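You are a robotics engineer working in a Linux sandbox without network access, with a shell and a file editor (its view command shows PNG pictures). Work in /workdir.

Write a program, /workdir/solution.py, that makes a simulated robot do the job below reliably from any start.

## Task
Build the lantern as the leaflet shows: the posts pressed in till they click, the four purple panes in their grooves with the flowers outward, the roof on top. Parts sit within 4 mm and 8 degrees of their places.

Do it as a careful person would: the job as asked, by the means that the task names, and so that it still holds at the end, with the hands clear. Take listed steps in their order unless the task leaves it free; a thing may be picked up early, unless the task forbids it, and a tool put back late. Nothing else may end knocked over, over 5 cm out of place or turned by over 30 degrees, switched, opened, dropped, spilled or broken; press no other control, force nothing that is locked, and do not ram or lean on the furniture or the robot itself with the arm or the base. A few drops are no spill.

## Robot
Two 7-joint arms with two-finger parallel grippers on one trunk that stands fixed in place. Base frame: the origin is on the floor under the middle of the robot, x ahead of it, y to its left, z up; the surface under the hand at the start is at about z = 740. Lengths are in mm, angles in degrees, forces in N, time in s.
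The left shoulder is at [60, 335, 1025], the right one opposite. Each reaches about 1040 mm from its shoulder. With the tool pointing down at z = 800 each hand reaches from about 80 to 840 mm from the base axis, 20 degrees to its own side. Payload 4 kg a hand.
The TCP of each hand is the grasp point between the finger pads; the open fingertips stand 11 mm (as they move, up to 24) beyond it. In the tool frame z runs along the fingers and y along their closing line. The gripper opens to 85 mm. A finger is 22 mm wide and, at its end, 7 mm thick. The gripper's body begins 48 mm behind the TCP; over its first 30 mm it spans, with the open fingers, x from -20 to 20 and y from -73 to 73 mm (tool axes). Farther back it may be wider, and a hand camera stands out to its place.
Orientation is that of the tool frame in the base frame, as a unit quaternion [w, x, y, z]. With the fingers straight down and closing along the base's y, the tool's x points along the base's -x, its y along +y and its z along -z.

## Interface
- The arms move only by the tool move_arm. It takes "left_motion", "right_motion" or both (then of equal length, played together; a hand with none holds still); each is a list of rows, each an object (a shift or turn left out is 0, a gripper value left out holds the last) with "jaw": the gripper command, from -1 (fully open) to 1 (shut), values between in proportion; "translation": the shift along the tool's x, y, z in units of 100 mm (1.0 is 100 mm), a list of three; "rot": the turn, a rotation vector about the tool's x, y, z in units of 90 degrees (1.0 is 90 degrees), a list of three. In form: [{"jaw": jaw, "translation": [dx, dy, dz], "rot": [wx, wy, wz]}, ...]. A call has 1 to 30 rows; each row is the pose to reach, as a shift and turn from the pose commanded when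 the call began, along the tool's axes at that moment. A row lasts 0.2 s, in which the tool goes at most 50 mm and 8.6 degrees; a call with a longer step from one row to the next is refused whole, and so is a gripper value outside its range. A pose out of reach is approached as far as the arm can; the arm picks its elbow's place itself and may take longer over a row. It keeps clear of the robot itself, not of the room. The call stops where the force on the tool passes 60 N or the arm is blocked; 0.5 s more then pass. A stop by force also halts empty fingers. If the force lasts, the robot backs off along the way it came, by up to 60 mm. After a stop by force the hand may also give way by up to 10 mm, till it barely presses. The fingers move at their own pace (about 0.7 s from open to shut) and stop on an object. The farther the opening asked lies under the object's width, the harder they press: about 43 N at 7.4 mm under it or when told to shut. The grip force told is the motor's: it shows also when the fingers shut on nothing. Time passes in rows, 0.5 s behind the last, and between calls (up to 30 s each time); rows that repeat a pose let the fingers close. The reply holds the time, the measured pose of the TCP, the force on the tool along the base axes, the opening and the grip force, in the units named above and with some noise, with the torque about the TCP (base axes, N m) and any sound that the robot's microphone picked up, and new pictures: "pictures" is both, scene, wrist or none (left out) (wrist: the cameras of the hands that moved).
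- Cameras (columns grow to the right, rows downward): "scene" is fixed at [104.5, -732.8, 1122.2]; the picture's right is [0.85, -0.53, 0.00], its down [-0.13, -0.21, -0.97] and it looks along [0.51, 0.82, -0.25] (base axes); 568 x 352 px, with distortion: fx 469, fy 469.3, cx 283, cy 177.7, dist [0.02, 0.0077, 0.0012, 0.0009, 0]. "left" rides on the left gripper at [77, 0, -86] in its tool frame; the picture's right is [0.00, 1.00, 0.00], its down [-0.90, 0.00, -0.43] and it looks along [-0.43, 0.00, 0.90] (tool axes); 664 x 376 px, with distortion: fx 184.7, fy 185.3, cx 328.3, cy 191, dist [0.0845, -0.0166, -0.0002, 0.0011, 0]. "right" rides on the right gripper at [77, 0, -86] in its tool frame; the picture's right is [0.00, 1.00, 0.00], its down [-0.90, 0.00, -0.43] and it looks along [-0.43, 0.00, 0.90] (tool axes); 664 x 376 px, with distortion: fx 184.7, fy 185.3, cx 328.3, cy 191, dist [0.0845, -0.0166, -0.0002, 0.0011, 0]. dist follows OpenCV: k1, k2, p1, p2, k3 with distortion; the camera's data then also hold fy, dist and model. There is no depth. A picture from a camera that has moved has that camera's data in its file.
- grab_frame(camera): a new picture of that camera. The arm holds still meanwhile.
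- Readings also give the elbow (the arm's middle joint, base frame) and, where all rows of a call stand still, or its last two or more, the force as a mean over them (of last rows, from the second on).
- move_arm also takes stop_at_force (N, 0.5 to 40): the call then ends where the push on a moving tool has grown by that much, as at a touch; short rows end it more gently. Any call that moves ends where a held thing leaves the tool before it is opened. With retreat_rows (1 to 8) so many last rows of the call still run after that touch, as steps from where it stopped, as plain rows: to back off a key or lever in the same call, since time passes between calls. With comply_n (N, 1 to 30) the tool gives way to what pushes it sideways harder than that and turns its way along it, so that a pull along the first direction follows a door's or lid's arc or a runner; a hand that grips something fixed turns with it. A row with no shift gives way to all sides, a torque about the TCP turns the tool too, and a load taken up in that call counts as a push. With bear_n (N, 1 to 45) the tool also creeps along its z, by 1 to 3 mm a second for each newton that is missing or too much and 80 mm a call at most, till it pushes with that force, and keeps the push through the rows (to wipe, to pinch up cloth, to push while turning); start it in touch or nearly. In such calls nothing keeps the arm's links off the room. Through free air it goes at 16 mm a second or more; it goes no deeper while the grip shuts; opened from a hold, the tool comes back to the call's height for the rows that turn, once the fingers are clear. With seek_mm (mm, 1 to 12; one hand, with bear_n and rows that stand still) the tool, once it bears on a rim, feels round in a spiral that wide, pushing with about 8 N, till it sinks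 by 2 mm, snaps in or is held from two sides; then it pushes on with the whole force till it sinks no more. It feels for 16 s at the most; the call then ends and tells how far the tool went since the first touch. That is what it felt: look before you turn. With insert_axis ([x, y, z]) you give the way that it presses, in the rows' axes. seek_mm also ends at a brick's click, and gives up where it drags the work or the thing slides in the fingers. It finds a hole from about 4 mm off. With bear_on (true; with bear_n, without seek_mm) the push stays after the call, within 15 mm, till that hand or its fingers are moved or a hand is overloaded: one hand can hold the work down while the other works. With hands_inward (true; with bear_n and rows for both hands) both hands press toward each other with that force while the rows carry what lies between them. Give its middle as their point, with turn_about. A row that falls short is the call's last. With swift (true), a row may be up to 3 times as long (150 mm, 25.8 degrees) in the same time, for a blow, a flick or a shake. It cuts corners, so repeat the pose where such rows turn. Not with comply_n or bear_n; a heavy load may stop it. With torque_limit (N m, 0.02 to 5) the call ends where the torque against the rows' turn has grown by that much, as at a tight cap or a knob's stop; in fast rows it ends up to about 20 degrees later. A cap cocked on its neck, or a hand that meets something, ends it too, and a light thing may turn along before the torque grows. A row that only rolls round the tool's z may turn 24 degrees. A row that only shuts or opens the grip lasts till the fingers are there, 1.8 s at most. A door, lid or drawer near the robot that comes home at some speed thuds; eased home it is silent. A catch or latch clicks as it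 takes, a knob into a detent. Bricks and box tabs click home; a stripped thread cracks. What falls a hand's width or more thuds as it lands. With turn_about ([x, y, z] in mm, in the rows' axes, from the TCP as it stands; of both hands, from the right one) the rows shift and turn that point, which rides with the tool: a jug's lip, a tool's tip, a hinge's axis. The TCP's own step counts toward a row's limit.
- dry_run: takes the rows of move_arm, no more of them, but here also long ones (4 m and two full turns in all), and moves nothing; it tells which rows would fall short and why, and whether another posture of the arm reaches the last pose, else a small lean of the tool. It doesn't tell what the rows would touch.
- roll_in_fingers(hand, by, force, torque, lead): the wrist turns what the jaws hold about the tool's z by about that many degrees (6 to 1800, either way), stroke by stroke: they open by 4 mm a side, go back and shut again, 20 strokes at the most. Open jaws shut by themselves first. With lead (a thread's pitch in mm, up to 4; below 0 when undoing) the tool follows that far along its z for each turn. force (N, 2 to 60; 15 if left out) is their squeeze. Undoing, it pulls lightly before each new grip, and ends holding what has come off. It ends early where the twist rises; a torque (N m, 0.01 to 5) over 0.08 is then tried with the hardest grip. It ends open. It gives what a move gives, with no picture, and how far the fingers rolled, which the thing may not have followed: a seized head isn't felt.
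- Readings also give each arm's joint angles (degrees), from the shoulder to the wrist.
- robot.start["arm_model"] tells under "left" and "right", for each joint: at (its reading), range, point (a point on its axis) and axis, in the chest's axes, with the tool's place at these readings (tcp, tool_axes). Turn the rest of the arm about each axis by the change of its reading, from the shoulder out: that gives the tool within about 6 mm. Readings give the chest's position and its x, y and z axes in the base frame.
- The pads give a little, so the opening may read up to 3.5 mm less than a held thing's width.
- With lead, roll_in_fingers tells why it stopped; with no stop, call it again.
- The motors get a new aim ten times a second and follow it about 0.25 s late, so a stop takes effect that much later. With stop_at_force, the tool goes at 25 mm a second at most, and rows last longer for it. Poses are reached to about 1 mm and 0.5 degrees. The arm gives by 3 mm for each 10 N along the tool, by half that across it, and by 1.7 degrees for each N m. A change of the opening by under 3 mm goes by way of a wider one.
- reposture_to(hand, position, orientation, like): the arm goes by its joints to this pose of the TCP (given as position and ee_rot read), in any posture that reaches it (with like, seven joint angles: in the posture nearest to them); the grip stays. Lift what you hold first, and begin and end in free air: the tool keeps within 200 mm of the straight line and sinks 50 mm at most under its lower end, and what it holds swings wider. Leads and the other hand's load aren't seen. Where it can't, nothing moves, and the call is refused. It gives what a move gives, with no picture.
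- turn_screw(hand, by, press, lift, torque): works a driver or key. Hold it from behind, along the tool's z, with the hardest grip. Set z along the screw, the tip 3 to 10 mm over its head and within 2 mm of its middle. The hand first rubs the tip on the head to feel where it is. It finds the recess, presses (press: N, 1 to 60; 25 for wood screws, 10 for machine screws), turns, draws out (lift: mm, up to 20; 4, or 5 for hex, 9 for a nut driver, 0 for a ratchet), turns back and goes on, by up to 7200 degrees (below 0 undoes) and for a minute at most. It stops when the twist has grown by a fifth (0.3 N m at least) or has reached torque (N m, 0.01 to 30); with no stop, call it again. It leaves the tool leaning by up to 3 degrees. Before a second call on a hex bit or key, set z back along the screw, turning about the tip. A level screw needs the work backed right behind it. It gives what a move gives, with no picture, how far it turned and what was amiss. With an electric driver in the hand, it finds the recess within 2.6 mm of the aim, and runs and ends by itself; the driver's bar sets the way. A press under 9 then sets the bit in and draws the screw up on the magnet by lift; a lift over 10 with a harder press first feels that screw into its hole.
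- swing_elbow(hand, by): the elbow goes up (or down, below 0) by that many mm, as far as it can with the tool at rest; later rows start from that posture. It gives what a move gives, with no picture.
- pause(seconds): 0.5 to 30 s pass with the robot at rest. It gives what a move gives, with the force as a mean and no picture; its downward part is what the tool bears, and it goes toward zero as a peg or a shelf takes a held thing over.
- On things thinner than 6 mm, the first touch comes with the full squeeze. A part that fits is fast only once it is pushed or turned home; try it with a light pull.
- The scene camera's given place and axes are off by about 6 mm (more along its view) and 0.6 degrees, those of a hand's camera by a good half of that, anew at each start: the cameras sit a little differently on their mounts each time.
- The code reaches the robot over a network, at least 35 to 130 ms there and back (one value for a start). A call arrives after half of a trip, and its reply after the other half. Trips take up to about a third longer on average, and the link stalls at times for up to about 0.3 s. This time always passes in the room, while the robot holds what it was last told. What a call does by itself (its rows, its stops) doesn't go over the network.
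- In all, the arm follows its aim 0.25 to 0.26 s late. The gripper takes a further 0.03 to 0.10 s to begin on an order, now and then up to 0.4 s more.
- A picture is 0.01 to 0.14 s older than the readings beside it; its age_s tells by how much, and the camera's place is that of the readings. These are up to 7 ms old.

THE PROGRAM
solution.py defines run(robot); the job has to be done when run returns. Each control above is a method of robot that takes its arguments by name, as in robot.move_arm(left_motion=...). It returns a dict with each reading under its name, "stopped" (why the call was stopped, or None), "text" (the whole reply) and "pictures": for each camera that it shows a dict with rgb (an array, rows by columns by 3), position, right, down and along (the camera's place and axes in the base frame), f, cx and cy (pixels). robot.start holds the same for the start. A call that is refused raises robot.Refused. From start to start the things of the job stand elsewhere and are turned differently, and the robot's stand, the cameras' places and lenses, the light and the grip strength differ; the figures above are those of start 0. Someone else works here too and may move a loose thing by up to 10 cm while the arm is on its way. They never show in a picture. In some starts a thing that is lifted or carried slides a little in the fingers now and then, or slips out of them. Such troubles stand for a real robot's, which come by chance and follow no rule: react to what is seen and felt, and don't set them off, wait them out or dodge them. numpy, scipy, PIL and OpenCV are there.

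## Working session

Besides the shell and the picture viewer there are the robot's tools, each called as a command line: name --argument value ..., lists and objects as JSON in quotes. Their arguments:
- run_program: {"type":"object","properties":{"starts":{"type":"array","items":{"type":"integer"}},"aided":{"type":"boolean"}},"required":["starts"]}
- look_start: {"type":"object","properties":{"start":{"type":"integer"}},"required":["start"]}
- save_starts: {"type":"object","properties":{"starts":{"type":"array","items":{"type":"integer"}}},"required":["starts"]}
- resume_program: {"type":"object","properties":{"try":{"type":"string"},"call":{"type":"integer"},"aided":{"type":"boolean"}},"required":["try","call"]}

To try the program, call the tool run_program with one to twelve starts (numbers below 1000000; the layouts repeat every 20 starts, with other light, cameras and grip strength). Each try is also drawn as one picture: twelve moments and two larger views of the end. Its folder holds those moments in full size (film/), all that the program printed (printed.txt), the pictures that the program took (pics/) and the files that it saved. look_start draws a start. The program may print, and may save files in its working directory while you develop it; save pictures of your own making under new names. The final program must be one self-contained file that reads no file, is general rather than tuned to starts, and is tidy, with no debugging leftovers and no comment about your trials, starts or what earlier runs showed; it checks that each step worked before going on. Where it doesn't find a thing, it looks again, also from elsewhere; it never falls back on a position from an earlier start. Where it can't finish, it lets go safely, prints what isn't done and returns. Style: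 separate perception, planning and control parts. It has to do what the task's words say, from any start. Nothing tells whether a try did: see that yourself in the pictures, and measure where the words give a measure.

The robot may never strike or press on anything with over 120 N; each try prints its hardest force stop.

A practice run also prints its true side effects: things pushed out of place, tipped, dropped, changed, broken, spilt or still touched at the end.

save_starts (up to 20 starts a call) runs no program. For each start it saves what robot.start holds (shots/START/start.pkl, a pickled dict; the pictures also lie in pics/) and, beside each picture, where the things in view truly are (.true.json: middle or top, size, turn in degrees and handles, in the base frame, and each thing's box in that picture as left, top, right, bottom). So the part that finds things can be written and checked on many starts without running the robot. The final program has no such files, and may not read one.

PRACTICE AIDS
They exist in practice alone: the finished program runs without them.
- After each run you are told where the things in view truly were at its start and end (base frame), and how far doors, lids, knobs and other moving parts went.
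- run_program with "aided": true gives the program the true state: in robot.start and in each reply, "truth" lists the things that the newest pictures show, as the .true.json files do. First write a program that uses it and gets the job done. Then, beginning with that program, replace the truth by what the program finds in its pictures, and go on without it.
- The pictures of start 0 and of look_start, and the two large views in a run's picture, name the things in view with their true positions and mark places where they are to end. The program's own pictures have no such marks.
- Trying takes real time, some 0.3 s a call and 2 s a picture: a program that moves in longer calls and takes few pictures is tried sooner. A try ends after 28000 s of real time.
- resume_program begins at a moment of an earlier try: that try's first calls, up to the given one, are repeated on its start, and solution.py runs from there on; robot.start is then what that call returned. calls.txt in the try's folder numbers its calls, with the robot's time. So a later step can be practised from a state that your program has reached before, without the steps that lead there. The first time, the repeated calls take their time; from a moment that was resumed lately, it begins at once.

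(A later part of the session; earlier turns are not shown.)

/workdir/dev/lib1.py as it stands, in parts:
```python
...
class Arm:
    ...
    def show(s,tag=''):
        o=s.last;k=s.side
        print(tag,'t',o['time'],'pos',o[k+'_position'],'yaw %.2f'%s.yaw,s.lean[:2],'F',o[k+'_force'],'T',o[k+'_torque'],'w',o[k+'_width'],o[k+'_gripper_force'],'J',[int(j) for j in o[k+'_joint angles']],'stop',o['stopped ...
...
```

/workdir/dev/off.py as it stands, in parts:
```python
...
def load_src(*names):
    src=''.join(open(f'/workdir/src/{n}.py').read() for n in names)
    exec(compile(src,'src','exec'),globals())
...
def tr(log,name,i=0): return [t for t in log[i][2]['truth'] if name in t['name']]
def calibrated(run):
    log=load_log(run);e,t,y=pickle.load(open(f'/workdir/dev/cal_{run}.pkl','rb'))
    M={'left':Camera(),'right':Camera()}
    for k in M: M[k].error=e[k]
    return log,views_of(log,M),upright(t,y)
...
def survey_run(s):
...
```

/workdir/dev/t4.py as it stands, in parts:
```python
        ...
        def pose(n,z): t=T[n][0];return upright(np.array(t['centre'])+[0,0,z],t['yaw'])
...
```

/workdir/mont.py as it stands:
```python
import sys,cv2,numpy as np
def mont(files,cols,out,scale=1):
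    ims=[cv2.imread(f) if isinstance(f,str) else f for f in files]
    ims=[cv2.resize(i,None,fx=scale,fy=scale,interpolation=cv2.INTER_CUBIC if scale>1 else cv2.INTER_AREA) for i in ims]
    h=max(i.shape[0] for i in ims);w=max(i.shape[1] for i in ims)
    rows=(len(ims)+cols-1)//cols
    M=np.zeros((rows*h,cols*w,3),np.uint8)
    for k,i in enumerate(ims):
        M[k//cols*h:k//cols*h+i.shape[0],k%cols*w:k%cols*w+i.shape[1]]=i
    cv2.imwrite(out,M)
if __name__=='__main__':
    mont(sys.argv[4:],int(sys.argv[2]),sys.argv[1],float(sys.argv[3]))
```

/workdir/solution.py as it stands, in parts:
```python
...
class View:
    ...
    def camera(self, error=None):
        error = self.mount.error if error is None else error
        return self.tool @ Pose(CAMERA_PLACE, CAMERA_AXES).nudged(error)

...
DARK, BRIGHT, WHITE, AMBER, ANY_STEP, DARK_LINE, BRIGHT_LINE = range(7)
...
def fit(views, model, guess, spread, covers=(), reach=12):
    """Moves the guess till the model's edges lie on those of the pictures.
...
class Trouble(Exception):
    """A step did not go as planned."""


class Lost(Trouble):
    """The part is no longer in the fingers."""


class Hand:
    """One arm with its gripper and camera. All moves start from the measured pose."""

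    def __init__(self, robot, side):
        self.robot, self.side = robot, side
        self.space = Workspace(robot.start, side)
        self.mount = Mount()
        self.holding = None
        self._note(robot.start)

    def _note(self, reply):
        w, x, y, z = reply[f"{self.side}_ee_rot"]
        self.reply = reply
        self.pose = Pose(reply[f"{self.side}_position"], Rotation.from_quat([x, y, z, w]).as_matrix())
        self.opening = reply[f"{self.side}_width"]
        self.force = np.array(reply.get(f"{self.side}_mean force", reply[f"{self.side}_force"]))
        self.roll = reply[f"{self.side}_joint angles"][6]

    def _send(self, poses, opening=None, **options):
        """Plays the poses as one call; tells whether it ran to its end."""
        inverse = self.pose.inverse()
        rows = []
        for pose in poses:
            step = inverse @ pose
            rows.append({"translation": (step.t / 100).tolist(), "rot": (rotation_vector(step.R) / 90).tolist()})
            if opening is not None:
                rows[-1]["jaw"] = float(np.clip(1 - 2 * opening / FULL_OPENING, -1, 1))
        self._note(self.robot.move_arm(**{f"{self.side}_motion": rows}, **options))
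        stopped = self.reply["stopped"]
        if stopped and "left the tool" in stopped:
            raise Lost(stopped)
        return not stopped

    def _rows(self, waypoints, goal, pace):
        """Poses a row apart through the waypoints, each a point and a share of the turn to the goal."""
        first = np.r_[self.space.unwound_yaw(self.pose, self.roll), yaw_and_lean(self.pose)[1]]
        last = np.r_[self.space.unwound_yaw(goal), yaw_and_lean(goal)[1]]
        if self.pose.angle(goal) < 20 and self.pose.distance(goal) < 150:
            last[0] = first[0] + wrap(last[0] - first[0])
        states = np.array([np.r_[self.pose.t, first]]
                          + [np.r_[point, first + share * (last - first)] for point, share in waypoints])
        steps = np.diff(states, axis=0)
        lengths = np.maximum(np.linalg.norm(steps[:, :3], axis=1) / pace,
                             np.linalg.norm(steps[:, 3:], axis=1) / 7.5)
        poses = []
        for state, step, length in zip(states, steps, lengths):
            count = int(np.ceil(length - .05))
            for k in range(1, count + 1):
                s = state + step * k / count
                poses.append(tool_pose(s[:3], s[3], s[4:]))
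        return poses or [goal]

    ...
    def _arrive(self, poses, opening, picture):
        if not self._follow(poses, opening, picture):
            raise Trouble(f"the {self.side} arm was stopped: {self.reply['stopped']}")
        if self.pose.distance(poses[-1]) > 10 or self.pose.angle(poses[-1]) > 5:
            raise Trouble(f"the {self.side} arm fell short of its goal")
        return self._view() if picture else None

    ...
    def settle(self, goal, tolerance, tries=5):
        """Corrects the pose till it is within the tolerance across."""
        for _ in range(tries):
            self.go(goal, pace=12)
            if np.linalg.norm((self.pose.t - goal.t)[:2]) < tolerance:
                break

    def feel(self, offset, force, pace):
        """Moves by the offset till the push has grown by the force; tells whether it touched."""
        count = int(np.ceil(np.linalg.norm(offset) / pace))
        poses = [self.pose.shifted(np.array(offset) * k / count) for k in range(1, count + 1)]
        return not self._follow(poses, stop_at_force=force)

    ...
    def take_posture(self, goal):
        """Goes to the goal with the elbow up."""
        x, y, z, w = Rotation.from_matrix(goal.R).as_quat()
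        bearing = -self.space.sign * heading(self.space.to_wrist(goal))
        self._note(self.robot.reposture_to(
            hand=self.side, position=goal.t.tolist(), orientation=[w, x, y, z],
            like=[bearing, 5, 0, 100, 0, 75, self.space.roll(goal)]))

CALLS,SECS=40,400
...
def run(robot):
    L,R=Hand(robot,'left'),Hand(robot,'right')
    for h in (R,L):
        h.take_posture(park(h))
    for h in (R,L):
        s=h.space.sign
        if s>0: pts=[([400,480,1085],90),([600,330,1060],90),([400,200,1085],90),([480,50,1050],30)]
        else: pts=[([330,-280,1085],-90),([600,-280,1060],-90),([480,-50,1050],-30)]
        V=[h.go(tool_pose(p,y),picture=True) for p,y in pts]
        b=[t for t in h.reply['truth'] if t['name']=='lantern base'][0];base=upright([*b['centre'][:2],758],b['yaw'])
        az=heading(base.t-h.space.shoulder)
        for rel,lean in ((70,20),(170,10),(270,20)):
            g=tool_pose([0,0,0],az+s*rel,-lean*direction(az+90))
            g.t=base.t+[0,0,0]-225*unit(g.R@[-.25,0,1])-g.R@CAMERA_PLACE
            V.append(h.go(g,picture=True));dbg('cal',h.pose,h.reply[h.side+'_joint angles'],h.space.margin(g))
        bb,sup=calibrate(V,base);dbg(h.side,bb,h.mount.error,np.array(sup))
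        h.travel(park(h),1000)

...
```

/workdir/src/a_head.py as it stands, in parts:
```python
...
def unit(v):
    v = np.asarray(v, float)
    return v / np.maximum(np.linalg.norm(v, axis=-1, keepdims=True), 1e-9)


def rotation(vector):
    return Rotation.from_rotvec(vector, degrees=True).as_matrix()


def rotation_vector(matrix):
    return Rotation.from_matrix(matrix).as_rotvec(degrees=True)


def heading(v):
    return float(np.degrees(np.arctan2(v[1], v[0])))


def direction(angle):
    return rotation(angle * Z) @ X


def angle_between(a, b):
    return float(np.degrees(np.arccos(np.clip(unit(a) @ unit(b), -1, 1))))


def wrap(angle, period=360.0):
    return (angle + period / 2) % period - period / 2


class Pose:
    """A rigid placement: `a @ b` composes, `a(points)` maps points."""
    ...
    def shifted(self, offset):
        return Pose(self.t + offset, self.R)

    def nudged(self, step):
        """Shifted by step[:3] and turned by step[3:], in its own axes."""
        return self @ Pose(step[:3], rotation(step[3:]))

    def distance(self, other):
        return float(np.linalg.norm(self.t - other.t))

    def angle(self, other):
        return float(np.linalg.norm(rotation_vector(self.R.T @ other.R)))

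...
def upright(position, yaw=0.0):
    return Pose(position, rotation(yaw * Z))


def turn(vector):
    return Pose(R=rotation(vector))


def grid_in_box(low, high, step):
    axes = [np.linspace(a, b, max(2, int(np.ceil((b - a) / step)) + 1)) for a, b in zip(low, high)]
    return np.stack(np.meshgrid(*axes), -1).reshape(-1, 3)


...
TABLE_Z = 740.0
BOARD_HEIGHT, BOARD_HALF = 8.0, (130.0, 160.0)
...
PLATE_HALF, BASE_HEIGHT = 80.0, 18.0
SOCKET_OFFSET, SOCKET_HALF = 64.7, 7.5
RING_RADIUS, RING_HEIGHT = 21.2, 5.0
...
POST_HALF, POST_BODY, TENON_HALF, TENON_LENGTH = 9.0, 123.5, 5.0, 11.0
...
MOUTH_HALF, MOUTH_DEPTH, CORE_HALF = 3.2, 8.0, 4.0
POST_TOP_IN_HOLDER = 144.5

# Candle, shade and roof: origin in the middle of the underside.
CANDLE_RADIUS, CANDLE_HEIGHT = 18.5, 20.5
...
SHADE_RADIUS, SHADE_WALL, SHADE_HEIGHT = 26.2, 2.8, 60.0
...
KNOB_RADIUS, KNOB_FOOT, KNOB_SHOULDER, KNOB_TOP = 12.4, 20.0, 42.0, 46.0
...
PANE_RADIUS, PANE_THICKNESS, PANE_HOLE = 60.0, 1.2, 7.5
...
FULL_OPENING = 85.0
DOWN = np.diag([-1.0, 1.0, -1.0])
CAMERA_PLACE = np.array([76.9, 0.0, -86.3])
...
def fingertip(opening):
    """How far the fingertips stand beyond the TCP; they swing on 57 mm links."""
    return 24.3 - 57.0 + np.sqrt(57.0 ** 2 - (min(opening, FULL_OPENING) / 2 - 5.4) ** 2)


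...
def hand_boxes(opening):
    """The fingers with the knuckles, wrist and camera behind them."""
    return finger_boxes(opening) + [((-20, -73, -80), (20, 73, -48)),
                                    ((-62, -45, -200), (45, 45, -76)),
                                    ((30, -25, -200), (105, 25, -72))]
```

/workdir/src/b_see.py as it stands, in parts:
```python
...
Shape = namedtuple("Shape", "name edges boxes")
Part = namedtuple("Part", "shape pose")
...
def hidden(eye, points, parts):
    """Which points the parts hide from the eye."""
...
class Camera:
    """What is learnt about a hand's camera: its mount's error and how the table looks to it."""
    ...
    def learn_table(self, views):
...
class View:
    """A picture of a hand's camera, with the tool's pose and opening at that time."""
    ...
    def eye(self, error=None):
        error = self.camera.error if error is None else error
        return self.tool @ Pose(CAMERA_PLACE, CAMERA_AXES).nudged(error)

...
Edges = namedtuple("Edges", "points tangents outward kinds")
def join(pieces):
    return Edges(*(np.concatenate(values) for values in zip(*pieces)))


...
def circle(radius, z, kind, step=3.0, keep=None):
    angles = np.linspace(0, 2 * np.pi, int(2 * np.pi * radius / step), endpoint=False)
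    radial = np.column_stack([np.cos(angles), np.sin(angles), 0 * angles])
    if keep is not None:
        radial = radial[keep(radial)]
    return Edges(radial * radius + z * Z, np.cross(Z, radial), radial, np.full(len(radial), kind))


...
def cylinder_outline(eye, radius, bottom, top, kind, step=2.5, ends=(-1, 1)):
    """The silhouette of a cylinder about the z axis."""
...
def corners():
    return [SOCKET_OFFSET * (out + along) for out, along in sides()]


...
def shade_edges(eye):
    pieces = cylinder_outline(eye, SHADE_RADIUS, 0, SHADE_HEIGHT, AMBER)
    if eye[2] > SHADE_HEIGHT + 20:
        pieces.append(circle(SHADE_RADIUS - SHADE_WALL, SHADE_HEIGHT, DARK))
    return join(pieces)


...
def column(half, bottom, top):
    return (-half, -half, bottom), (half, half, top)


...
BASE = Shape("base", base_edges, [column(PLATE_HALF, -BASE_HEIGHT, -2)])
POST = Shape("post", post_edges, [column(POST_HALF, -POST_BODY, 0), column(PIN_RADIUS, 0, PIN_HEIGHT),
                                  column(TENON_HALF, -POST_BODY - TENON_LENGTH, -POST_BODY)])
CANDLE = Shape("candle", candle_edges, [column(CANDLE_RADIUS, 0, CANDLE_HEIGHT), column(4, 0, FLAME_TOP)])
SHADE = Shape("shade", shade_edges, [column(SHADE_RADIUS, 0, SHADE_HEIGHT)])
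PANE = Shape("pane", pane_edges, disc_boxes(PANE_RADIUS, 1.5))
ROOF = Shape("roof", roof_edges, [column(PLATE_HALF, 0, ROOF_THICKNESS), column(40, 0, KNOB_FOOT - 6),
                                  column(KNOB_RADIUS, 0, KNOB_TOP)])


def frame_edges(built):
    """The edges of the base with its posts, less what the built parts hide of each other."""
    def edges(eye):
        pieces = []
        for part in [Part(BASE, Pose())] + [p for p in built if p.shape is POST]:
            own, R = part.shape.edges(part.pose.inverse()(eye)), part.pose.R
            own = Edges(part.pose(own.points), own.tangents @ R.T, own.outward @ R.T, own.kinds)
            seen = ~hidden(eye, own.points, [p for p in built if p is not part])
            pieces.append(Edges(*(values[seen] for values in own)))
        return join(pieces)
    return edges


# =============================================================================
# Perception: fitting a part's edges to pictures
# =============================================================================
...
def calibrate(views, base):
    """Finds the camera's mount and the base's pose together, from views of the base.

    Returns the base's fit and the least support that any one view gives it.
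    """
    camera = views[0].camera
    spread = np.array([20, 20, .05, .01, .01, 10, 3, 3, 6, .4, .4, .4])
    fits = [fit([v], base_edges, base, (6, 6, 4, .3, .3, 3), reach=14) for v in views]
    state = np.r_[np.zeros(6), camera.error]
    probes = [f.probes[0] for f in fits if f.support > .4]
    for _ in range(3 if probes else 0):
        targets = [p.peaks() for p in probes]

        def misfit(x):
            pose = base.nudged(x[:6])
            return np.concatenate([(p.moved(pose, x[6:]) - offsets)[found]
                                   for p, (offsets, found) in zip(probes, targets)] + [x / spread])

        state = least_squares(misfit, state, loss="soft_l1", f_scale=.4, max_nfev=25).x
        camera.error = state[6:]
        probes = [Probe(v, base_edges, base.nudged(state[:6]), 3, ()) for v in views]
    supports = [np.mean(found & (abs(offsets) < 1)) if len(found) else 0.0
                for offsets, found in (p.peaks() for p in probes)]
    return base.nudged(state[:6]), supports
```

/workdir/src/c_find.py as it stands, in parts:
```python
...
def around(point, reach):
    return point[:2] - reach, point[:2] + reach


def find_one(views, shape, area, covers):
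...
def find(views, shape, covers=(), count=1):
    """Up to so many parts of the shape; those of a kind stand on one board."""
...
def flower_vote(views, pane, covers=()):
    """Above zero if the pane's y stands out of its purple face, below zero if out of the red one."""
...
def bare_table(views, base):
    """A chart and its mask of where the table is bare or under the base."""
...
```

```bash
cd /workdir; cat > dev/t8.py <<'E'
exec(open('/workdir/dev/off.py').read())
load_src('a_head','b_see','c_find')
np.set_printoptions(precision=1,suppress=True,linewidth=200)
def mk(mode):
    def e(eye):
        if mode==0: return shade_edges(eye)
        p=cylinder_outline(eye,SHADE_RADIUS,0,SHADE_HEIGHT,AMBER,ends=(-1,))
        if mode==2: p+=cylinder_outline(eye,SHADE_RADIUS,0,SHADE_HEIGHT,ANY_STEP,ends=(1,))[:1]
        if mode==3: p.append(circle(SHADE_RADIUS-SHADE_WALL/2,SHADE_HEIGHT,BRIGHT_LINE))
        if mode==4: p.append(circle(SHADE_RADIUS,SHADE_HEIGHT,BRIGHT,keep=lambda r:r@eye>SHADE_RADIUS))
        p.append(circle(SHADE_RADIUS-SHADE_WALL,SHADE_HEIGHT,DARK))
        return join(p)
    return e
D=[]
for s in range(20,40):
    L,R,M,E,T=survey_run(s)
    for k in M: M[k].error=E[k]
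    t=T['amber shade'][0]
    if t['tilt']>3: continue
    D.append((L[:4],upright(np.add(t['centre'],[0,0,-30]))))
for mode in range(5):
    e=[];su=[]
    for V,c in D:
        f=fit(V,mk(mode),c.shifted([2,-2,2]),(5,5,4,6,6,.01));e.append(np.r_[f.pose.t-c.t,f.pose.tilt]);su.append(f.support)
    e=np.array(e);print(mode,e.mean(0),e.std(0),np.mean(su).round(2),np.min(su).round(2))
for run in ('007_start0','007_start4'):
    log,V,base=calibrated(run)
    t=tr(log,'amber shade')[0];c=upright(np.add(t['centre'],[0,0,-30]))
    v=min([v for v in V.values() if v.side=='left' and v.opening>60],key=lambda v:np.linalg.norm(v.tool.t-c([0,0,120])))
    for mode in range(5):
        f=fit([v],mk(mode),c.shifted([2,-2,2]),(5,5,4,6,6,.01));print(run,v.i,mode,f.pose.t-c.t,round(f.pose.tilt,1),round(f.support,2))
E
timeout 280 python3 dev/t8.py
```

```text
0 [ 0.6  0.6 -1.7  0.9] [1.  0.9 1.7 0.5] 0.78 0.64
1 [ 0.5  0.3 -0.1  0.7] [0.7 0.7 1.1 0.3] 0.83 0.69
2 [ 0.6  0.4 -0.7  0.7] [0.8 0.7 1.3 0.5] 0.75 0.59
3 [0.5 0.5 0.3 1. ] [0.7 0.7 1.2 0.5] 0.86 0.75
4 [ 0.6  0.7 -0.4  1.2] [0.8 1.  1.4 0.8] 0.81 0.69Traceback (most recent call last):
  File "/workdir/dev/t8.py", line 29, in <module>
    v=min([v for v in V.values() if v.side=='left' and v.opening>60],key=lambda v:np.linalg.norm(v.tool.t-c([0,0,120])))
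                                                       ^^^^^^^^^
AttributeError: 'View' object has no attribute 'opening'
```

```bash
cd /workdir; python3 - <<'E'
import re
p='src/b_see.py';s=open(p).read()
s=s.replace('''    pieces = cylinder_outline(eye, SHADE_RADIUS, 0, SHADE_HEIGHT, AMBER)
    if eye[2] > SHADE_HEIGHT + 20:
        pieces.append(circle(SHADE_RADIUS - SHADE_WALL, SHADE_HEIGHT, DARK))
    return join(pieces)
''','''    pieces = cylinder_outline(eye, SHADE_RADIUS, 0, SHADE_HEIGHT, AMBER, ends=(-1,))
    pieces.append(circle(SHADE_RADIUS - SHADE_WALL / 2, SHADE_HEIGHT, BRIGHT_LINE))
    pieces.append(circle(SHADE_RADIUS - SHADE_WALL, SHADE_HEIGHT, DARK))
    return join(pieces)
''')
a=s.index('def frame_edges(built)');b=s.index('# ====',a)
s=s[:a]+'''def placed_edges(part, eye):
    """A part's edges in the frame that its pose is given in."""
    own, R = part.shape.edges(part.pose.inverse()(eye)), part.pose.R
    return Edges(part.pose(own.points), own.tangents @ R.T, own.outward @ R.T, own.kinds)


def frame_edges(built):
    """The edges of the base with its posts, less what the built parts hide of each other."""
    def edges(eye):
        pieces = []
        for part in [Part(BASE, Pose())] + [p for p in built if p.shape is POST]:
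            own = placed_edges(part, eye)
            seen = ~hidden(eye, own.points, [p for p in built if p is not part])
            pieces.append(Edges(*(values[seen] for values in own)))
        return join(pieces)
    return edges


'''+s[b:]
s=s.replace('''                                  column(KNOB_RADIUS, 0, KNOB_TOP)])
''','''                                  column(KNOB_RADIUS, 0, KNOB_TOP)])
HOLDER = Shape("holder", None, [column(HOLDER_HALF, -POST_TOP_IN_HOLDER, -POST_BODY)])
''')
s=s.replace('''    Returns the base's fit and the least support that any one view gives it.''','''    Returns the base's pose and the support that each view gives it.''')
open(p,'w').write(s)
p='src/a_head.py';s=open(p).read()
s=s.replace("POST_TOP_IN_HOLDER = 144.5\n","POST_TOP_IN_HOLDER, HOLDER_HALF = 144.5, 15.0\n")
open(p,'w').write(s)
E
cat > src/c2_scene.py <<'E'


# =============================================================================
# Perception: keeping track
# =============================================================================

def resting(part):
    """The part, set level on the table or a board if it stands so nearly."""
    shape, pose = part
    if pose.tilt > 3.5:
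        return part
    position = pose.t.copy()
    if shape in (CANDLE, SHADE, ROOF) and pose.tilt < 3.5:
        floor = TABLE_Z + BOARD_HEIGHT * (position[2] > TABLE_Z + BOARD_HEIGHT / 2)
        position[2] = floor if abs(position[2] - floor) < 2 else position[2]
    return Part(shape, upright(position, pose.yaw))


def measure_held(view, held):
    """Where a part lies in the fingers, given where it lay; None if it is not seen there."""
    if held.shape is PANE:
        return held
    model = lambda eye: placed_edges(held, eye)
    is_roof = held.shape is ROOF
    steady = fit([view], model, view.tool, (.3, .1, .2, .1 + .4 * is_roof, .2, .1 + is_roof), reach=0)
    slid = fit([view], model, view.tool, (4, .2, 4, .3, 6, .3 + 3 * is_roof))
    dbg('   held', steady.support, slid.support, *[np.r_[(view.tool.inverse() @ f.pose).t, rotation_vector((view.tool.inverse() @ f.pose).R)] for f in (steady, slid)])
    best = slid if slid.support > steady.support + .15 else steady
    if best.support < .5:
        return None
    return Part(held.shape, view.tool.inverse() @ best.pose @ held.pose)


class Scene:
    """What is known of the table: the lantern so far, in its base's frame, and the loose parts."""

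    def __init__(self):
        self.base = None
        self.built = []
        self.loose = []
        self.holders = []

    def lantern(self):
        return [Part(BASE, self.base)] + [Part(shape, self.base @ pose) for shape, pose in self.built]

    def besides(self, part=None):
        return self.lantern() + [p for p in self.loose if p is not part] + self.holders

    def forget(self, part):
        self.loose = [p for p in self.loose if p is not part]

    def take_stock(self, views, shape, count):
        """Replaces what is known of the loose parts of a shape by what the views show."""
        found = find(views, shape, self.lantern(), count)
        self.loose = [p for p in self.loose if p.shape is not shape] + found
        if shape is POST and found:
            self.holders = [Part(HOLDER, p.pose) for p in found]
        dbg('stock', shape.name, *[p.pose for p in found])
        return bool(found)

    def confirm(self, part, views):
        """The loose part as close views show it; None, and forgotten, if they do not."""
        search, covers = SEARCHES[part.shape.name], self.besides(part)
        covers = [c for c in covers if c.pose.distance(part.pose) > 20]
        result = fit(views, part.shape.edges, part.pose, np.array(search.spread) * .7, covers)
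        support = fit(views[-1:], part.shape.edges, result.pose, np.full(6, .01), covers, reach=0).support
        dbg('  confirm', part.shape.name, result.pose, result.support, support)
        self.forget(part)
        if support < .55:
            return None
        pose = result.pose
        if part.shape is PANE and flower_vote(views, pose, covers) < 0:
            pose = pose @ turn(180 * Z)
        self.loose.append(resting(Part(part.shape, pose)))
        return self.loose[-1]

    def track(self, views, covers=()):
        """Updates the lantern's place; tells whether the views show it near the old one."""
        result = fit(views, frame_edges(self.built), self.base, (4, 4, .01, .01, .01, 3), covers)
        dbg('  track', result.pose, result.support, sum(len(p.points) for p in result.probes))
        if result.support > .55:
            self.base = upright(result.pose.t, result.pose.yaw)
        return result.support > .55

    def find_base(self, views, covers=()):
        """Looks for the lantern anywhere in the views."""
        shape = Shape(BASE.name, frame_edges(self.built), BASE.boxes)
        area = WHOLE_TABLE if self.base is None else around(self.base.t, 260)
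        part = find_one(views, shape, area, covers)
        if part is not None:
            yaw = part.pose.yaw if self.base is None else self.base.yaw + wrap(part.pose.yaw - self.base.yaw, 90)
            self.base = upright([*part.pose.t[:2], TABLE_Z + BASE_HEIGHT], yaw)
            dbg('base', self.base)
        return part is not None

    def inspect(self, views, part):
        """Whether the views show the part seated at its place in the lantern."""
        place, round_ = self.base @ part.pose, part.shape in (CANDLE, SHADE)
        covers = [Part(shape, self.base @ pose) for shape, pose in self.built if pose is not part.pose]
        result = fit(views, part.shape.edges, place, (2, 2, 2, 2, .01 if part.shape is PANE else 2, .01 if round_ else 2), covers)
        dbg('  inspect', part.shape.name, place.inverse() @ result.pose, result.support, sum(len(p.points) for p in result.probes))
        return result.support > .5 and result.pose.distance(place) < 3.5 and result.pose.angle(place) < 5
E
cat > src/d_plan.py <<'E'


# =============================================================================
# Planning: the arms
# =============================================================================

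def tool_pose(position, yaw, lean=(0, 0, 0)):
    return Pose(position, rotation(lean) @ rotation(yaw * Z) @ DOWN)


def yaw_and_lean(tool):
    """Splits a tool's orientation into a yaw and a lean from straight down."""
    lean = unit(np.cross(-Z, tool.R[:, 2])) * angle_between(-Z, tool.R[:, 2])
    return heading((rotation(-lean) @ tool.R @ DOWN)[:, 0]), lean


class Workspace:
    """What one arm reaches, and how its last joint has to stand for a pose."""

    def __init__(self, start, side):
        model = start["arm_model"][side]
        chest = Pose(start["chest position"], np.array(start["chest axes"], float).T)
        shoulder, elbow, wrist = (np.array(model["point"][k], float) for k in (1, 3, 5))
        upper, fore = np.linalg.norm(elbow - shoulder), np.linalg.norm(wrist - elbow)
        fold = np.radians(model["range"][3][1])
        self.sign = 1 if side == "left" else -1
        self.shoulder = chest(shoulder)
        self.hand_length = float(np.linalg.norm(np.array(model["tcp"]) - wrist))
        self.farthest = upper + fore - 10
        self.nearest = np.sqrt(upper ** 2 + fore ** 2 + 2 * upper * fore * np.cos(fold)) + 8

    def to_wrist(self, tool):
        return tool.t - self.hand_length * tool.R[:, 2] - self.shoulder

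    def margin(self, tool):
        """How far inside the arm's reach the pose lies."""
        stretch = np.linalg.norm(self.to_wrist(tool))
        return min(self.farthest - stretch, stretch - self.nearest)

    def within_reach(self, tool):
        """The pose, drawn in toward the shoulder at its own height if the arm is too short for it."""
        v = self.to_wrist(tool)
        excess = np.hypot(v[0], v[1]) - np.sqrt(self.farthest ** 2 - v[2] ** 2)
        return tool.shifted(-max(excess, 0) * direction(heading(v)))

    def roll(self, tool):
        """The last joint's angle for the pose, roughly."""
        return wrap(180 - self.sign * (yaw_and_lean(tool)[0] - heading(self.to_wrist(tool))))

    def unwound_yaw(self, tool, roll=None):
        """The tool's yaw, counted so that the last joint never passes its stop."""
        roll = self.roll(tool) if roll is None else roll
        rough = heading(self.to_wrist(tool)) + self.sign * (180 - roll)
        return rough + wrap(yaw_and_lean(tool)[0] - rough)

    def strain(self, tool):
        """A cost that is high near the arm's limits and lowest with the camera to the side."""
        roll = self.roll(tool)
        return max(0, abs(roll) - 140) * 1.5 + max(0, 8 - self.margin(tool)) * 3 + abs(roll - 100) / 100

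    def way_up(self, tool, height):
        rise = max(height - tool.t[2], 0)
        return [self.within_reach(tool.shifted(z * Z)).t for z in np.linspace(0, rise, int(rise / 38) + 2)[1:]]

    def route(self, start, goal, height):
        """Points up, across at the height and down, each with the share of the turn made by then."""
        up, down = self.way_up(start, height), self.way_up(goal, height)[::-1]
        return [(point, 0.0) for point in up] + [(point, 1.0) for point in down + [goal.t]]

    def park_pose(self):
        return tool_pose([340, 470 * self.sign, 1090], 75 * self.sign)

    def survey_poses(self, attempt):
        """Poses that show the arm's side of the table; each attempt has other ones."""
        spots = [(330, 280, 1085, 90), (430, 470, 1085, 90), (600, 320, 1060, 90), (430, 190, 1085, 90), (480, 50, 1050, 30)]
        if attempt % 2:
            spots = [(480, 520, 1030, 130), (350, 380, 1040, 10), (620, 400, 1020, 0), (560, 170, 1030, 60), (380, 20, 1030, -20)]
        return [self.within_reach(tool_pose([x, self.sign * y, z], self.sign * yaw)) for x, y, z, yaw in spots]

    def calibration_poses(self, base):
        """Poses that show the base close up from three sides."""
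        bearing, poses = heading(base.t - self.shoulder), []
        for yaw, lean in ((70, 20), (170, 10), (270, 20)):
            tool = tool_pose([0, 0, 0], bearing + self.sign * yaw, -lean * direction(bearing + 90))
            poses.append(tool.shifted(base.t - tool(225 * unit([-.25, 0, 1]) + CAMERA_PLACE)))
        return poses


# =============================================================================
# Planning: the parts
# =============================================================================

# Nothing on the table reaches up to this height while the lantern has no roof.
CLEAR_HEIGHT = 908.0

# How a shape is handled: the arm on whose side it is expected, the height of the grip on it, its
# width there, the opening that goes over it, the turns that the grip may have and that leave the
# part as it is, how far over its seat it is lined up, and the force that tells it is down.
Handling = namedtuple("Handling", "side grip width opening grip_turns symmetry hover force")
QUARTERS, ANY_TURN = range(0, 360, 90), range(0, 360, 15)
HANDLING = {POST.name: Handling("left", -12, 2 * POST_HALF, 38, QUARTERS, QUARTERS, 15, 8),
            CANDLE.name: Handling("left", 32, 2 * CANDLE_RADIUS, 55, ANY_TURN, ANY_TURN, 10, 3),
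            SHADE.name: Handling("left", 50, 2 * SHADE_RADIUS, 72, ANY_TURN, ANY_TURN, 10, 3),
            PANE.name: Handling("right", 45, PANE_THICKNESS, 24, (0, 180), (0,), 92, 4),
            ROOF.name: Handling("left", 49, 2 * KNOB_RADIUS, 50, QUARTERS, QUARTERS, 14, 4)}


def leaflet(base, spaces):
    """The parts at their places in the base's frame, in the order of building; far ones come first."""
    def far_first(parts, side):
        return sorted(parts, key=lambda p: -np.linalg.norm(base(p.pose.t) - spaces[side].shoulder))

    posts = [Part(POST, Pose(corner + POST_BODY * Z)) for corner in corners()]
    panes = [Part(PANE, upright(SOCKET_OFFSET * out + PANE_RADIUS * Z, heading(out) - 90)) for out, _ in sides()]
    panes.sort(key=lambda p: -base(p.pose.t)[0])
    return (far_first(posts, HANDLING[POST.name].side) + [Part(CANDLE, Pose()), Part(SHADE, Pose())]
            + panes + [Part(ROOF, Pose(POST_BODY * Z))])


def box_corners(part):
    return part.pose([c for box in part.shape.boxes for c in itertools.product(*zip(*box))])


def obstacle_points(parts, near):
    points = np.vstack([pose(grid_in_box(*box, 6)) for shape, pose in parts for box in shape.boxes])
    return points[np.linalg.norm((points - near)[:, :2], axis=1) < 140]


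def clearance(tool, opening, obstacles):
    """The least distance from the hand to the obstacle points, as it comes down along its fingers."""
    if not len(obstacles):
        return np.inf
    local = tool.inverse()(obstacles)
    return min(np.linalg.norm(np.maximum(np.maximum(np.array([*low[:2], -200]) - local, local - high), 0), axis=1).min()
               for low, high in hand_boxes(opening))


def cost(space, tool, opening, obstacles):
    return space.strain(tool) + 4 * max(0, 15 - clearance(tool, opening, obstacles))


def seats(held, place):
    """The tool's poses that put the held part at the place."""
    return [place @ turn(a * Z) @ held.pose.inverse() for a in HANDLING[held.shape.name].symmetry]


def plan_grip(space, part, place, others):
    """The tool's pose in the part's frame that suits both picking it up and setting it in."""
    handling, obstacles = HANDLING[part.shape.name], obstacle_points(others, part.pose.t)

    def total(grip):
        return (cost(space, part.pose @ grip, handling.opening, obstacles)
                + min(map(space.strain, seats(Part(part.shape, grip.inverse()), place))))

    return min((upright(handling.grip * Z, a) @ Pose(R=DOWN) for a in handling.grip_turns), key=total)


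def plan_seat_turn(space, held, place, others):
    """Which of the part's equal turns to set it in with."""
    handling, obstacles = HANDLING[held.shape.name], obstacle_points(others, place.t)
    costs = [cost(space, seat, handling.opening, obstacles) for seat in seats(held, place)]
    return turn(handling.symmetry[int(np.argmin(costs))] * Z)


def as_gripped(tool, part, grip):
    """The part in the tool's frame once the fingers have centred it between them."""
    held, meant = tool.inverse() @ part.pose, grip.inverse()
    free = (0, 1, 1) if part.shape is ROOF else (0, 1, 0)
    return Part(part.shape, Pose(held.t * (1, 0, 1), rotation(rotation_vector(held.R @ meant.R.T) * free) @ meant.R))


def carry_height(held):
    """The TCP's height at which the held part passes over everything."""
    return CLEAR_HEIGHT + (max(box_corners(held)[:, 2].max(), 24) if held else 24)


def raised(tool, height):
    return tool.shifted(max(height - tool.t[2], 0) * Z)


def look_offset(space, shape, pose):
    """How far aside the hand has to be to see a part at the pose, if not right over it."""
    if shape is PANE:
        return 60 * pose.R[:, 1] * np.sign(pose.R[:, 1] @ (space.shoulder - pose.t))
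    return np.zeros(3)


def reach_margin(spaces, base):
    """How far inside the arms' reach the hardest step of the building lies."""
    margins = []
    for shape, pose in leaflet(base, spaces):
        handling = HANDLING[shape.name]
        held = Part(shape, Pose(handling.grip * Z, DOWN))
        seat = base @ pose @ held.pose.inverse()
        top = seat.shifted(45 * Z) if shape is POST else raised(seat, carry_height(held))
        margins.append(min(spaces[handling.side].margin(tool) for tool in (seat, top)))
    return min(margins)


def plan_slide(spaces, base, places, bare):
    """The shortest shift over bare table that brings the lantern within reach, or nearest to it."""
    taken = base.inverse()(np.column_stack([places[~bare], np.full((~bare).sum(), base.t[2])]))[:, :2]
    best, best_score = np.zeros(3), min(reach_margin(spaces, base), 6)
    for bearing in range(90, 271, 10):
        way = direction(bearing)
        for length in range(10, 161, 10):
            room = np.abs(taken - (length * way @ base.R)[:2]).max(1).min() - PLATE_HALF
            if room < 6:
                break
            score = min(reach_margin(spaces, base.shifted(length * way)), 6) - length / 30 + min(room, 20) / 5 - 4
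            if score > best_score:
                best, best_score = length * way, score
    return best
E
cat > src/e_ctl.py <<'E'


# =============================================================================
# Control
# =============================================================================

class Trouble(Exception):
    """A step did not go as planned."""


class Lost(Trouble):
    """The part is no longer in the fingers."""


class Hand:
    """One arm with its gripper and camera. All moves start from the measured pose."""

    def __init__(self, robot, side):
        self.robot, self.side = robot, side
        self.space = Workspace(robot.start, side)
        self.camera = Camera()
        self.held = None
        self.clicked = False
        self._note(robot.start)

    def _note(self, reply):
        w, x, y, z = reply[f"{self.side}_ee_rot"]
        self.reply = reply
        self.pose = Pose(reply[f"{self.side}_position"], Rotation.from_quat([x, y, z, w]).as_matrix())
        self.opening = reply[f"{self.side}_width"]
        self.force = np.array(reply.get(f"{self.side}_mean force", reply[f"{self.side}_force"]))
        self.roll = reply[f"{self.side}_joint angles"][6]
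        self.clicked |= "snap" in str(reply.get("heard"))

    def _send(self, poses, opening=None, **options):
        """Plays the poses as one call; tells whether it ran to its end."""
        inverse = self.pose.inverse()
        rows = []
        for pose in poses:
            step = inverse @ pose
            rows.append({"translation": (step.t / 100).tolist(), "rot": (rotation_vector(step.R) / 90).tolist()})
            if opening is not None:
                rows[-1]["jaw"] = float(np.clip(1 - 2 * opening / FULL_OPENING, -1, 1))
        self._note(self.robot.move_arm(**{f"{self.side}_motion": rows}, **options))
        stopped = self.reply["stopped"]
        if self.held and ("left the tool" in str(stopped) or not self.grips(self.held.shape)):
            shape, self.held = self.held.shape, None
            raise Lost(f"the {shape.name} left the fingers")
        return not stopped

    def _rows(self, waypoints, goal, pace):
        """Poses a row apart through the waypoints, each a point and a share of the turn to the goal."""
        first = np.r_[self.space.unwound_yaw(self.pose, self.roll), yaw_and_lean(self.pose)[1]]
        last = np.r_[self.space.unwound_yaw(goal), yaw_and_lean(goal)[1]]
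        if self.pose.angle(goal) < 20 and self.pose.distance(goal) < 150:
            last[0] = first[0] + wrap(last[0] - first[0])
        states = np.array([np.r_[self.pose.t, first]]
                          + [np.r_[point, first + share * (last - first)] for point, share in waypoints])
        steps = np.diff(states, axis=0)
        lengths = np.maximum(np.linalg.norm(steps[:, :3], axis=1) / pace,
                             np.linalg.norm(steps[:, 3:], axis=1) / 7.5)
        poses = []
        for state, step, length in zip(states, steps, lengths):
            count = int(np.ceil(length - .02))
            for k in range(1, count + 1):
                s = state + step * k / count
                poses.append(tool_pose(s[:3], s[3], s[4:]))
        return poses or [goal]

    def _follow(self, poses, opening=None, picture=False, **options):
        for k in range(0, len(poses), 27):
            rows, is_last = poses[k:k + 27], k + 27 >= len(poses)
            if is_last and picture:
                options["pictures"] = "wrist"
            if not self._send(rows + rows[-1:] * (2 if is_last and picture else 1), opening, **options):
                return False
        return True

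    def _move(self, plan, goal, opening=None, picture=False, **options):
        """Follows the planned rows, once more if the arm falls short; gives the view if asked for one."""
        for _ in range(2):
            if not self._follow(plan(), opening, picture, **options):
                raise Trouble(f"the {self.side} arm was stopped: {self.reply['stopped']}")
            if self.pose.distance(goal) < 8 and self.pose.angle(goal) < 4:
                return self._view() if picture else None
            plan = lambda: self._rows([(goal.t, 1.0)], goal, 20)
        raise Trouble(f"the {self.side} arm fell short of its goal")

    def _view(self):
        return View(self.reply["pictures"][self.side], self.pose.t, self.opening, self.camera)

    def go(self, goal, pace=40, **options):
        """Straight to the goal."""
        return self._move(lambda: self._rows([(goal.t, 1.0)], goal, pace), goal, **options)

    def creep(self, goal, **options):
        """Straight to the goal through tight places; a touch on the way is trouble."""
        return self.go(goal, 5, stop_at_force=6, **options)

    def travel(self, goal, height=0.0, **options):
        """To the goal by way of a height that clears everything."""
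        height = max(height, carry_height(self.held))
        return self._move(lambda: self._rows(self.space.route(self.pose, goal, height), goal, 40), goal, **options)

    def rise(self, offset, pace=20, **options):
        return self.go(self.space.within_reach(self.pose.shifted(offset * Z)), pace, **options)

    def settle(self, goal, tolerance, tries):
        """Corrects the pose till it is within the tolerance across."""
        for _ in range(tries):
            if np.linalg.norm((self.pose.t - goal.t)[:2]) < tolerance and self.pose.distance(goal) < 2:
                break
            self.go(goal, pace=8)

    def feel(self, offset, force, pace):
        """Moves by the offset till the push has grown by the force; tells whether it touched."""
        count = int(np.ceil(np.linalg.norm(offset) / pace))
        poses = [self.pose.shifted(np.array(offset) * k / count) for k in range(1, count + 1)]
        return not self._follow(poses, stop_at_force=force)

    def grips(self, shape):
        width = HANDLING[shape.name].width
        return max(width - 4, width / 2) < self.opening < width + 3

    def set_opening(self, opening):
        self.held = None
        self._send([self.pose] * 3, opening)

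    def take_posture(self, goal):
        """Goes to the goal with the elbow up."""
        x, y, z, w = Rotation.from_matrix(goal.R).as_quat()
        bearing = -self.space.sign * heading(self.space.to_wrist(goal))
        self._note(self.robot.reposture_to(
            hand=self.side, position=goal.t.tolist(), orientation=[w, x, y, z],
            like=[bearing, 5, 0, 100, 0, 75, self.space.roll(goal)]))
E
cat > src/f_job.py <<'E'


# =============================================================================
# The job
# =============================================================================

class Job:
    """Builds the lantern part by part; one arm works while the other is parked."""

    def __init__(self, robot):
        self.hands = {side: Hand(robot, side) for side in ("left", "right")}
        self.spaces = {side: hand.space for side, hand in self.hands.items()}
        self.scene = Scene()
        self.hand = None
        self.to_do = [POST] * 4 + [CANDLE, SHADE] + [PANE] * 4 + [ROOF]

    def use(self, side):
        if self.hand is not self.hands[side]:
            self.park()
            self.hand = self.hands[side]
        return self.hand

    def park(self):
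        if self.hand:
            self.hand.travel(self.hand.space.park_pose(), 1000)
            self.hand = None

    # ---- Looking

    def survey(self, side, attempt):
        hand = self.use(side)
        return [hand.travel(pose, picture=True) for pose in hand.space.survey_poses(attempt)]

    def get_bearings(self, side):
        """Surveys one arm's side, calibrates its camera on the base and notes the parts there."""
        hand, scene = self.use(side), self.scene
        for attempt in range(4):
            views = self.survey(side, attempt)
            hand.camera.learn_table(views)
            if (scene.base is None or attempt) and not scene.find_base(views):
                continue
            close = [hand.go(pose, picture=True) for pose in hand.space.calibration_poses(scene.base)]
            base, supports = calibrate(views + close, scene.base)
            dbg('calibrated', side, base, hand.camera.error, np.array(supports))
            if len(supports) and min(supports[-len(close):]) > .55:
                scene.base = upright([*base.t[:2], TABLE_Z + BASE_HEIGHT], base.yaw)
                for shape in {s.name: s for s in self.to_do if HANDLING[s.name].side == side}.values():
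                    scene.take_stock(views, shape, self.to_do.count(shape))
                return views + close
            hand.camera.error = np.zeros(6)
        raise Trouble("the base was not found")

    def locate(self, shape):
        """A loose part of the shape, the nearest to the robot; looks for one if none is known."""
        sides = sorted(self.hands, key=lambda side: side != HANDLING[shape.name].side)
        for side, attempt in itertools.product(sides, range(2)):
            if any(p.shape is shape for p in self.scene.loose):
                break
            self.scene.take_stock(self.survey(side, attempt), shape, self.to_do.count(shape))
        parts = [p for p in self.scene.loose if p.shape is shape]
        if not parts:
            raise Trouble(f"no {shape.name} was found")
        return min(parts, key=lambda p: p.pose.t[0])

    def sight_lantern(self, view):
        """Updates the lantern's place, looking round for it if it has moved; tells whether it had."""
        hand, scene = self.hand, self.scene
        covers = lambda v: [Part(hand.held.shape, v.tool @ hand.held.pose)] if hand.held else []
        if scene.track([view], covers(view)):
            return False
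        for attempt in range(2):
            views = [hand.travel(pose, picture=True) for pose in hand.space.survey_poses(attempt)[-3:]]
            if scene.find_base(views):
                return True
        raise Trouble("the lantern was not found again")

    def sight_held(self, view):
        hand = self.hand
        held = measure_held(view, hand.held)
        if held is None:
            dbg('   held part not seen')
        return held or hand.held

    # ---- Working

    def bring_base_near(self, views):
        """Slides the base by its ring if the arms would not reach all its places."""
        scene = self.scene
        for _ in range(3):
            dbg('margin', reach_margin(self.spaces, scene.base))
            if reach_margin(self.spaces, scene.base) > 0:
                return
            shift = plan_slide(self.spaces, scene.base, *bare_table(views, scene.base))
            dbg('slide', shift)
            if not shift.any():
                return
            hand = self.use(min(self.hands, key=lambda side: np.linalg.norm(scene.base.t - self.spaces[side].shoulder)))
            yaw = heading(scene.base.t - hand.space.shoulder) + 80 * hand.space.sign
            in_ring = lambda height: tool_pose(scene.base.t + (fingertip(0) + height) * Z, yaw)
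            if self.sight_lantern(hand.travel(in_ring(70), opening=0, picture=True)):
                continue
            hand.creep(in_ring(8))
            if hand.feel(-14 * Z, 3, 1.2) and hand.pose.t[2] < in_ring(RING_HEIGHT / 2).t[2]:
                dbg(' in ring', hand.pose.t - in_ring(0).t, hand.force)
                hand.go(hand.pose.shifted(1.0 * Z))
                start = hand.pose.t
                hand.feel(shift + 7 * unit(shift), 15, 5)
                dbg(' dragged', hand.pose.t - start, hand.force)
                hand.go(hand.pose.shifted(-3 * unit(shift)))
                scene.base = scene.base.shifted((hand.pose.t - start) * (1, 1, 0) - 4 * unit(shift))
            self.sight_lantern(hand.rise(90, picture=True))

    def pick(self, step):
        """Picks up a part for the step."""
        scene, handling = self.scene, HANDLING[step.shape.name]
        part = self.locate(step.shape)
        hand = self.use(handling.side)
        grip_on = lambda p: plan_grip(hand.space, p, scene.base @ step.pose, scene.besides(p) + [])
        lookout = raised(part.pose @ grip_on(part), carry_height(None)).shifted(look_offset(hand.space, *part))
        views = [hand.travel(hand.space.within_reach(lookout), opening=handling.opening, picture=True)]
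        part = scene.confirm(part, views)
        if part is None:
            raise Trouble(f"the {step.shape.name} is not where it was")
        grip = grip_on(part)
        hand.travel(hand.space.within_reach(raised(part.pose @ grip, carry_height(None))))
        top = box_corners(Part(part.shape, Pose()))[:, 2].max()
        views.append(hand.creep(part.pose @ grip.shifted((top + 34 - handling.grip) * Z), picture=True))
        if part.shape is not PANE:
            part = scene.confirm(part, views)
            if part is None:
                raise Trouble(f"the {step.shape.name} is not where it was")
        hand.creep(part.pose @ grip)
        hand.settle(part.pose @ grip, 1.0, 2)
        hand.set_opening(0)
        scene.forget(part)
        dbg('grip', hand.pose, hand.opening, hand.force)
        if not hand.grips(part.shape):
            raise Trouble(f"the fingers missed the {part.shape.name}")
        hand.held = as_gripped(hand.pose, part, grip)
        self.sight_held(hand.rise(25, 8, picture=True))

    def line_up(self, step):
        """Brings the held part over its place; gives the tool's pose that seats it."""
        hand, scene, handling = self.hand, self.scene, HANDLING[step.shape.name]
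        for _ in range(3):
            place = step.pose @ plan_seat_turn(hand.space, hand.held, scene.base @ step.pose, scene.lantern())
            seat = lambda held: scene.base @ place @ held.pose.inverse()
            above = lambda: raised(seat(hand.held), carry_height(hand.held))
            lookout = above()
            if step.shape is ROOF:
                lookout = lookout.shifted(look_aside(hand.space, lookout))
            if self.sight_lantern(hand.travel(hand.space.within_reach(lookout), picture=True)):
                continue
            near = seat(hand.held).shifted((handling.hover + 8) * Z)
            hand.travel(raised(near, min(above().t[2], near.t[2] + 22)) if step.shape is POST else above())
            view = hand.creep(near, picture=True)
            held = self.sight_held(view)
            if step.shape is not ROOF and self.sight_lantern(view):
                continue
            return seat(held)
        raise Trouble("the lantern does not stay in sight")

    def lower(self, shape, seat):
        """Lowers the held part by touch; tells whether it went home."""
        hand, handling = self.hand, HANDLING[shape.name]
        above_seat = lambda: hand.pose.t[2] - seat.t[2]
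        hand.settle(seat.shifted(handling.hover * Z), .6, 4)
        dbg(' settled', hand.pose.t - seat.t)
        hand.clicked = False
        touched = above_seat() > 20 and hand.feel(-(above_seat() - 6) * Z, handling.force, 3)
        touched = touched or hand.feel(-(above_seat() + 6) * Z, handling.force, 1.3)
        dbg(' felt', touched, hand.pose.t - seat.t, hand.force)
        if shape is POST:
            for force in (12, 18):
                if not hand.clicked and above_seat() < 4:
                    hand.feel(-10 * Z, force, 1.3)
                    dbg(' pushed', hand.pose.t - seat.t, hand.force)
            return hand.clicked
        return touched and above_seat() < 2.5

    def set_in(self, step):
        """Sets the held part in its place, lets go and checks it."""
        hand, scene, handling = self.hand, self.scene, HANDLING[step.shape.name]
        for dx, dy in ((0, 0), (0, 0), (1.5, 0), (-1.5, 0), (0, 1.5), (0, -1.5)):
            seat = self.line_up(step).nudged([dx, dy, 0, 0, 0, 0])
            if self.lower(step.shape, seat):
                break
            hand.go(Pose([*hand.pose.t[:2], seat.t[2] + handling.hover + 8], hand.pose.R), 10)
        else:
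            raise Trouble(f"the {step.shape.name} does not go in")
        hand.set_opening(handling.opening)
        hand.rise(45, 12)
        lookout = raised(hand.pose, carry_height(None) + 45 * (step.shape is ROOF))
        if step.shape is PANE:
            lookout = lookout.shifted(90 * (scene.base @ step.pose).R[:, 1])
        view = hand.travel(hand.space.within_reach(lookout), picture=True)
        scene.built.append(step)
        if step.shape is not ROOF:
            scene.track([view])
        if not scene.inspect([view], step):
            dbg('  NOT SEATED')

    def install(self, step):
        for attempt in range(4):
            try:
                if not (self.hand and self.hand.held):
                    self.pick(step)
                self.set_in(step)
                self.to_do.remove(step.shape)
                return
            except Trouble as trouble:
                dbg('TROUBLE', step.shape.name, trouble)
                if attempt == 3:
                    raise
                if isinstance(trouble, Lost):
                    dbg('LOST'); self.survey(self.hand.side, 0); self.survey(self.hand.side, 1); raise
                if not self.hand.held:
                    self.hand.set_opening(HANDLING[step.shape.name].opening)
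                self.hand.rise(30)

    def build(self):
        for hand in self.hands.values():
            hand.take_posture(hand.space.park_pose())
        views = self.get_bearings("left") + self.get_bearings("right")
        self.bring_base_near(views)
        for step in leaflet(self.scene.base, self.spaces):
            self.install(step)
        self.park()


def look_aside(space, tool):
    """The shift that takes a held roof out of the camera's sight of the lantern."""
    return min((220 * tool.R[:, 1] * sign for sign in (-1, 1)), key=lambda way: way @ (tool.t - space.shoulder))


def run(robot):
    job = Job(robot)
    try:
        job.build()
    except Trouble as trouble:
        print(f"Not done: {trouble}; still missing: {', '.join(shape.name for shape in job.to_do)}.")
E
cat > dev/build.py <<'E'
import sys,re
names=['a_head','b_see','c_find','c2_scene','d_plan','e_ctl','f_job']
s=''.join(open(f'/workdir/src/{n}.py').read() for n in names)
if sys.argv[1:]==['final']:
    s=''.join(l for l in s.splitlines(True) if not l.lstrip().startswith('dbg('))
    assert 'dbg' not in s
else:
    s+='\nCALLS,SECS=900,2400\n'+''.join(open(f).read() for f in sys.argv[1:])+open('/workdir/dev/wrap.py').read()
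compile(s,'solution.py','exec')
open('/workdir/solution.py','w').write(s);print(len(s.splitlines()),'lines')
E
python3 dev/build.py
cat > dev/t9.py <<'E'
exec(open('/workdir/dev/off.py').read())
load_src('a_head','b_see','c_find','c2_scene','d_plan')
dbg=lambda *a:None
np.set_printoptions(precision=1,suppress=True,linewidth=200)
ims=[]
for s in range(20,40):
    L,R,M,E,T=survey_run(s);M['left'].learn_table(L[:4]);M['right'].learn_table(R[:3])
    for k in M: M[k].error=E[k]
    st=pickle.load(open(f'/workdir/shots/{s-20}/start.pkl','rb'))
    sp={k:Workspace(st,k) for k in M}
    t=T['lantern base'][0];base=upright(np.add(t['centre'],[0,0,7]),t['yaw'])
    m=reach_margin(sp,base)
    if m>0: print(s,round(m));continue
    t0=time.time();pl,bare=bare_table(L+R,base);sh=plan_slide(sp,base,pl,bare)
    print(s,round(m),sh,round(reach_margin(sp,base.shifted(sh))),round(time.time()-t0,1))
    im=np.dstack([np.uint8(bare)*200]*3).copy()
    for b,c in ((base,(0,0,255)),(base.shifted(sh),(0,160,0))):
        q=(b([[80,80,0],[-80,80,0],[-80,-80,0],[80,-80,0]])[:,:2]-pl[0,0])/CELL
        cv2.polylines(im,[np.int32(np.rint(q[:,::-1]))],True,c)
    im=im[::-1,::-1].copy();cv2.putText(im,str(s),(3,14),0,.5,(255,0,0));ims.append(im)
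mont(ims,4,'v/a.png',1.4)
E
timeout 500 python3 dev/t9.py
```

```text
1473 lines
20 0
21 121
22 -37 [-59.1  10.4   0. ] 12 0.8
23 -86 [-61.3 -51.4   0. ] -12 0.6
24 25
25 -1 [ 0. 20.  0.] 11 0.5
26 86
27 23
28 -47 [-70.   0.   0.] 8 0.5
29 33
30 -101 [-103.9  -60.     0. ] 9 0.5
31 -29 [-34.6 -20.    0. ] 7 0.5
32 101
33 53
34 101
35 30
36 20
37 -63 [-40.   69.3   0. ] 11 0.7
38 3
39 21
```

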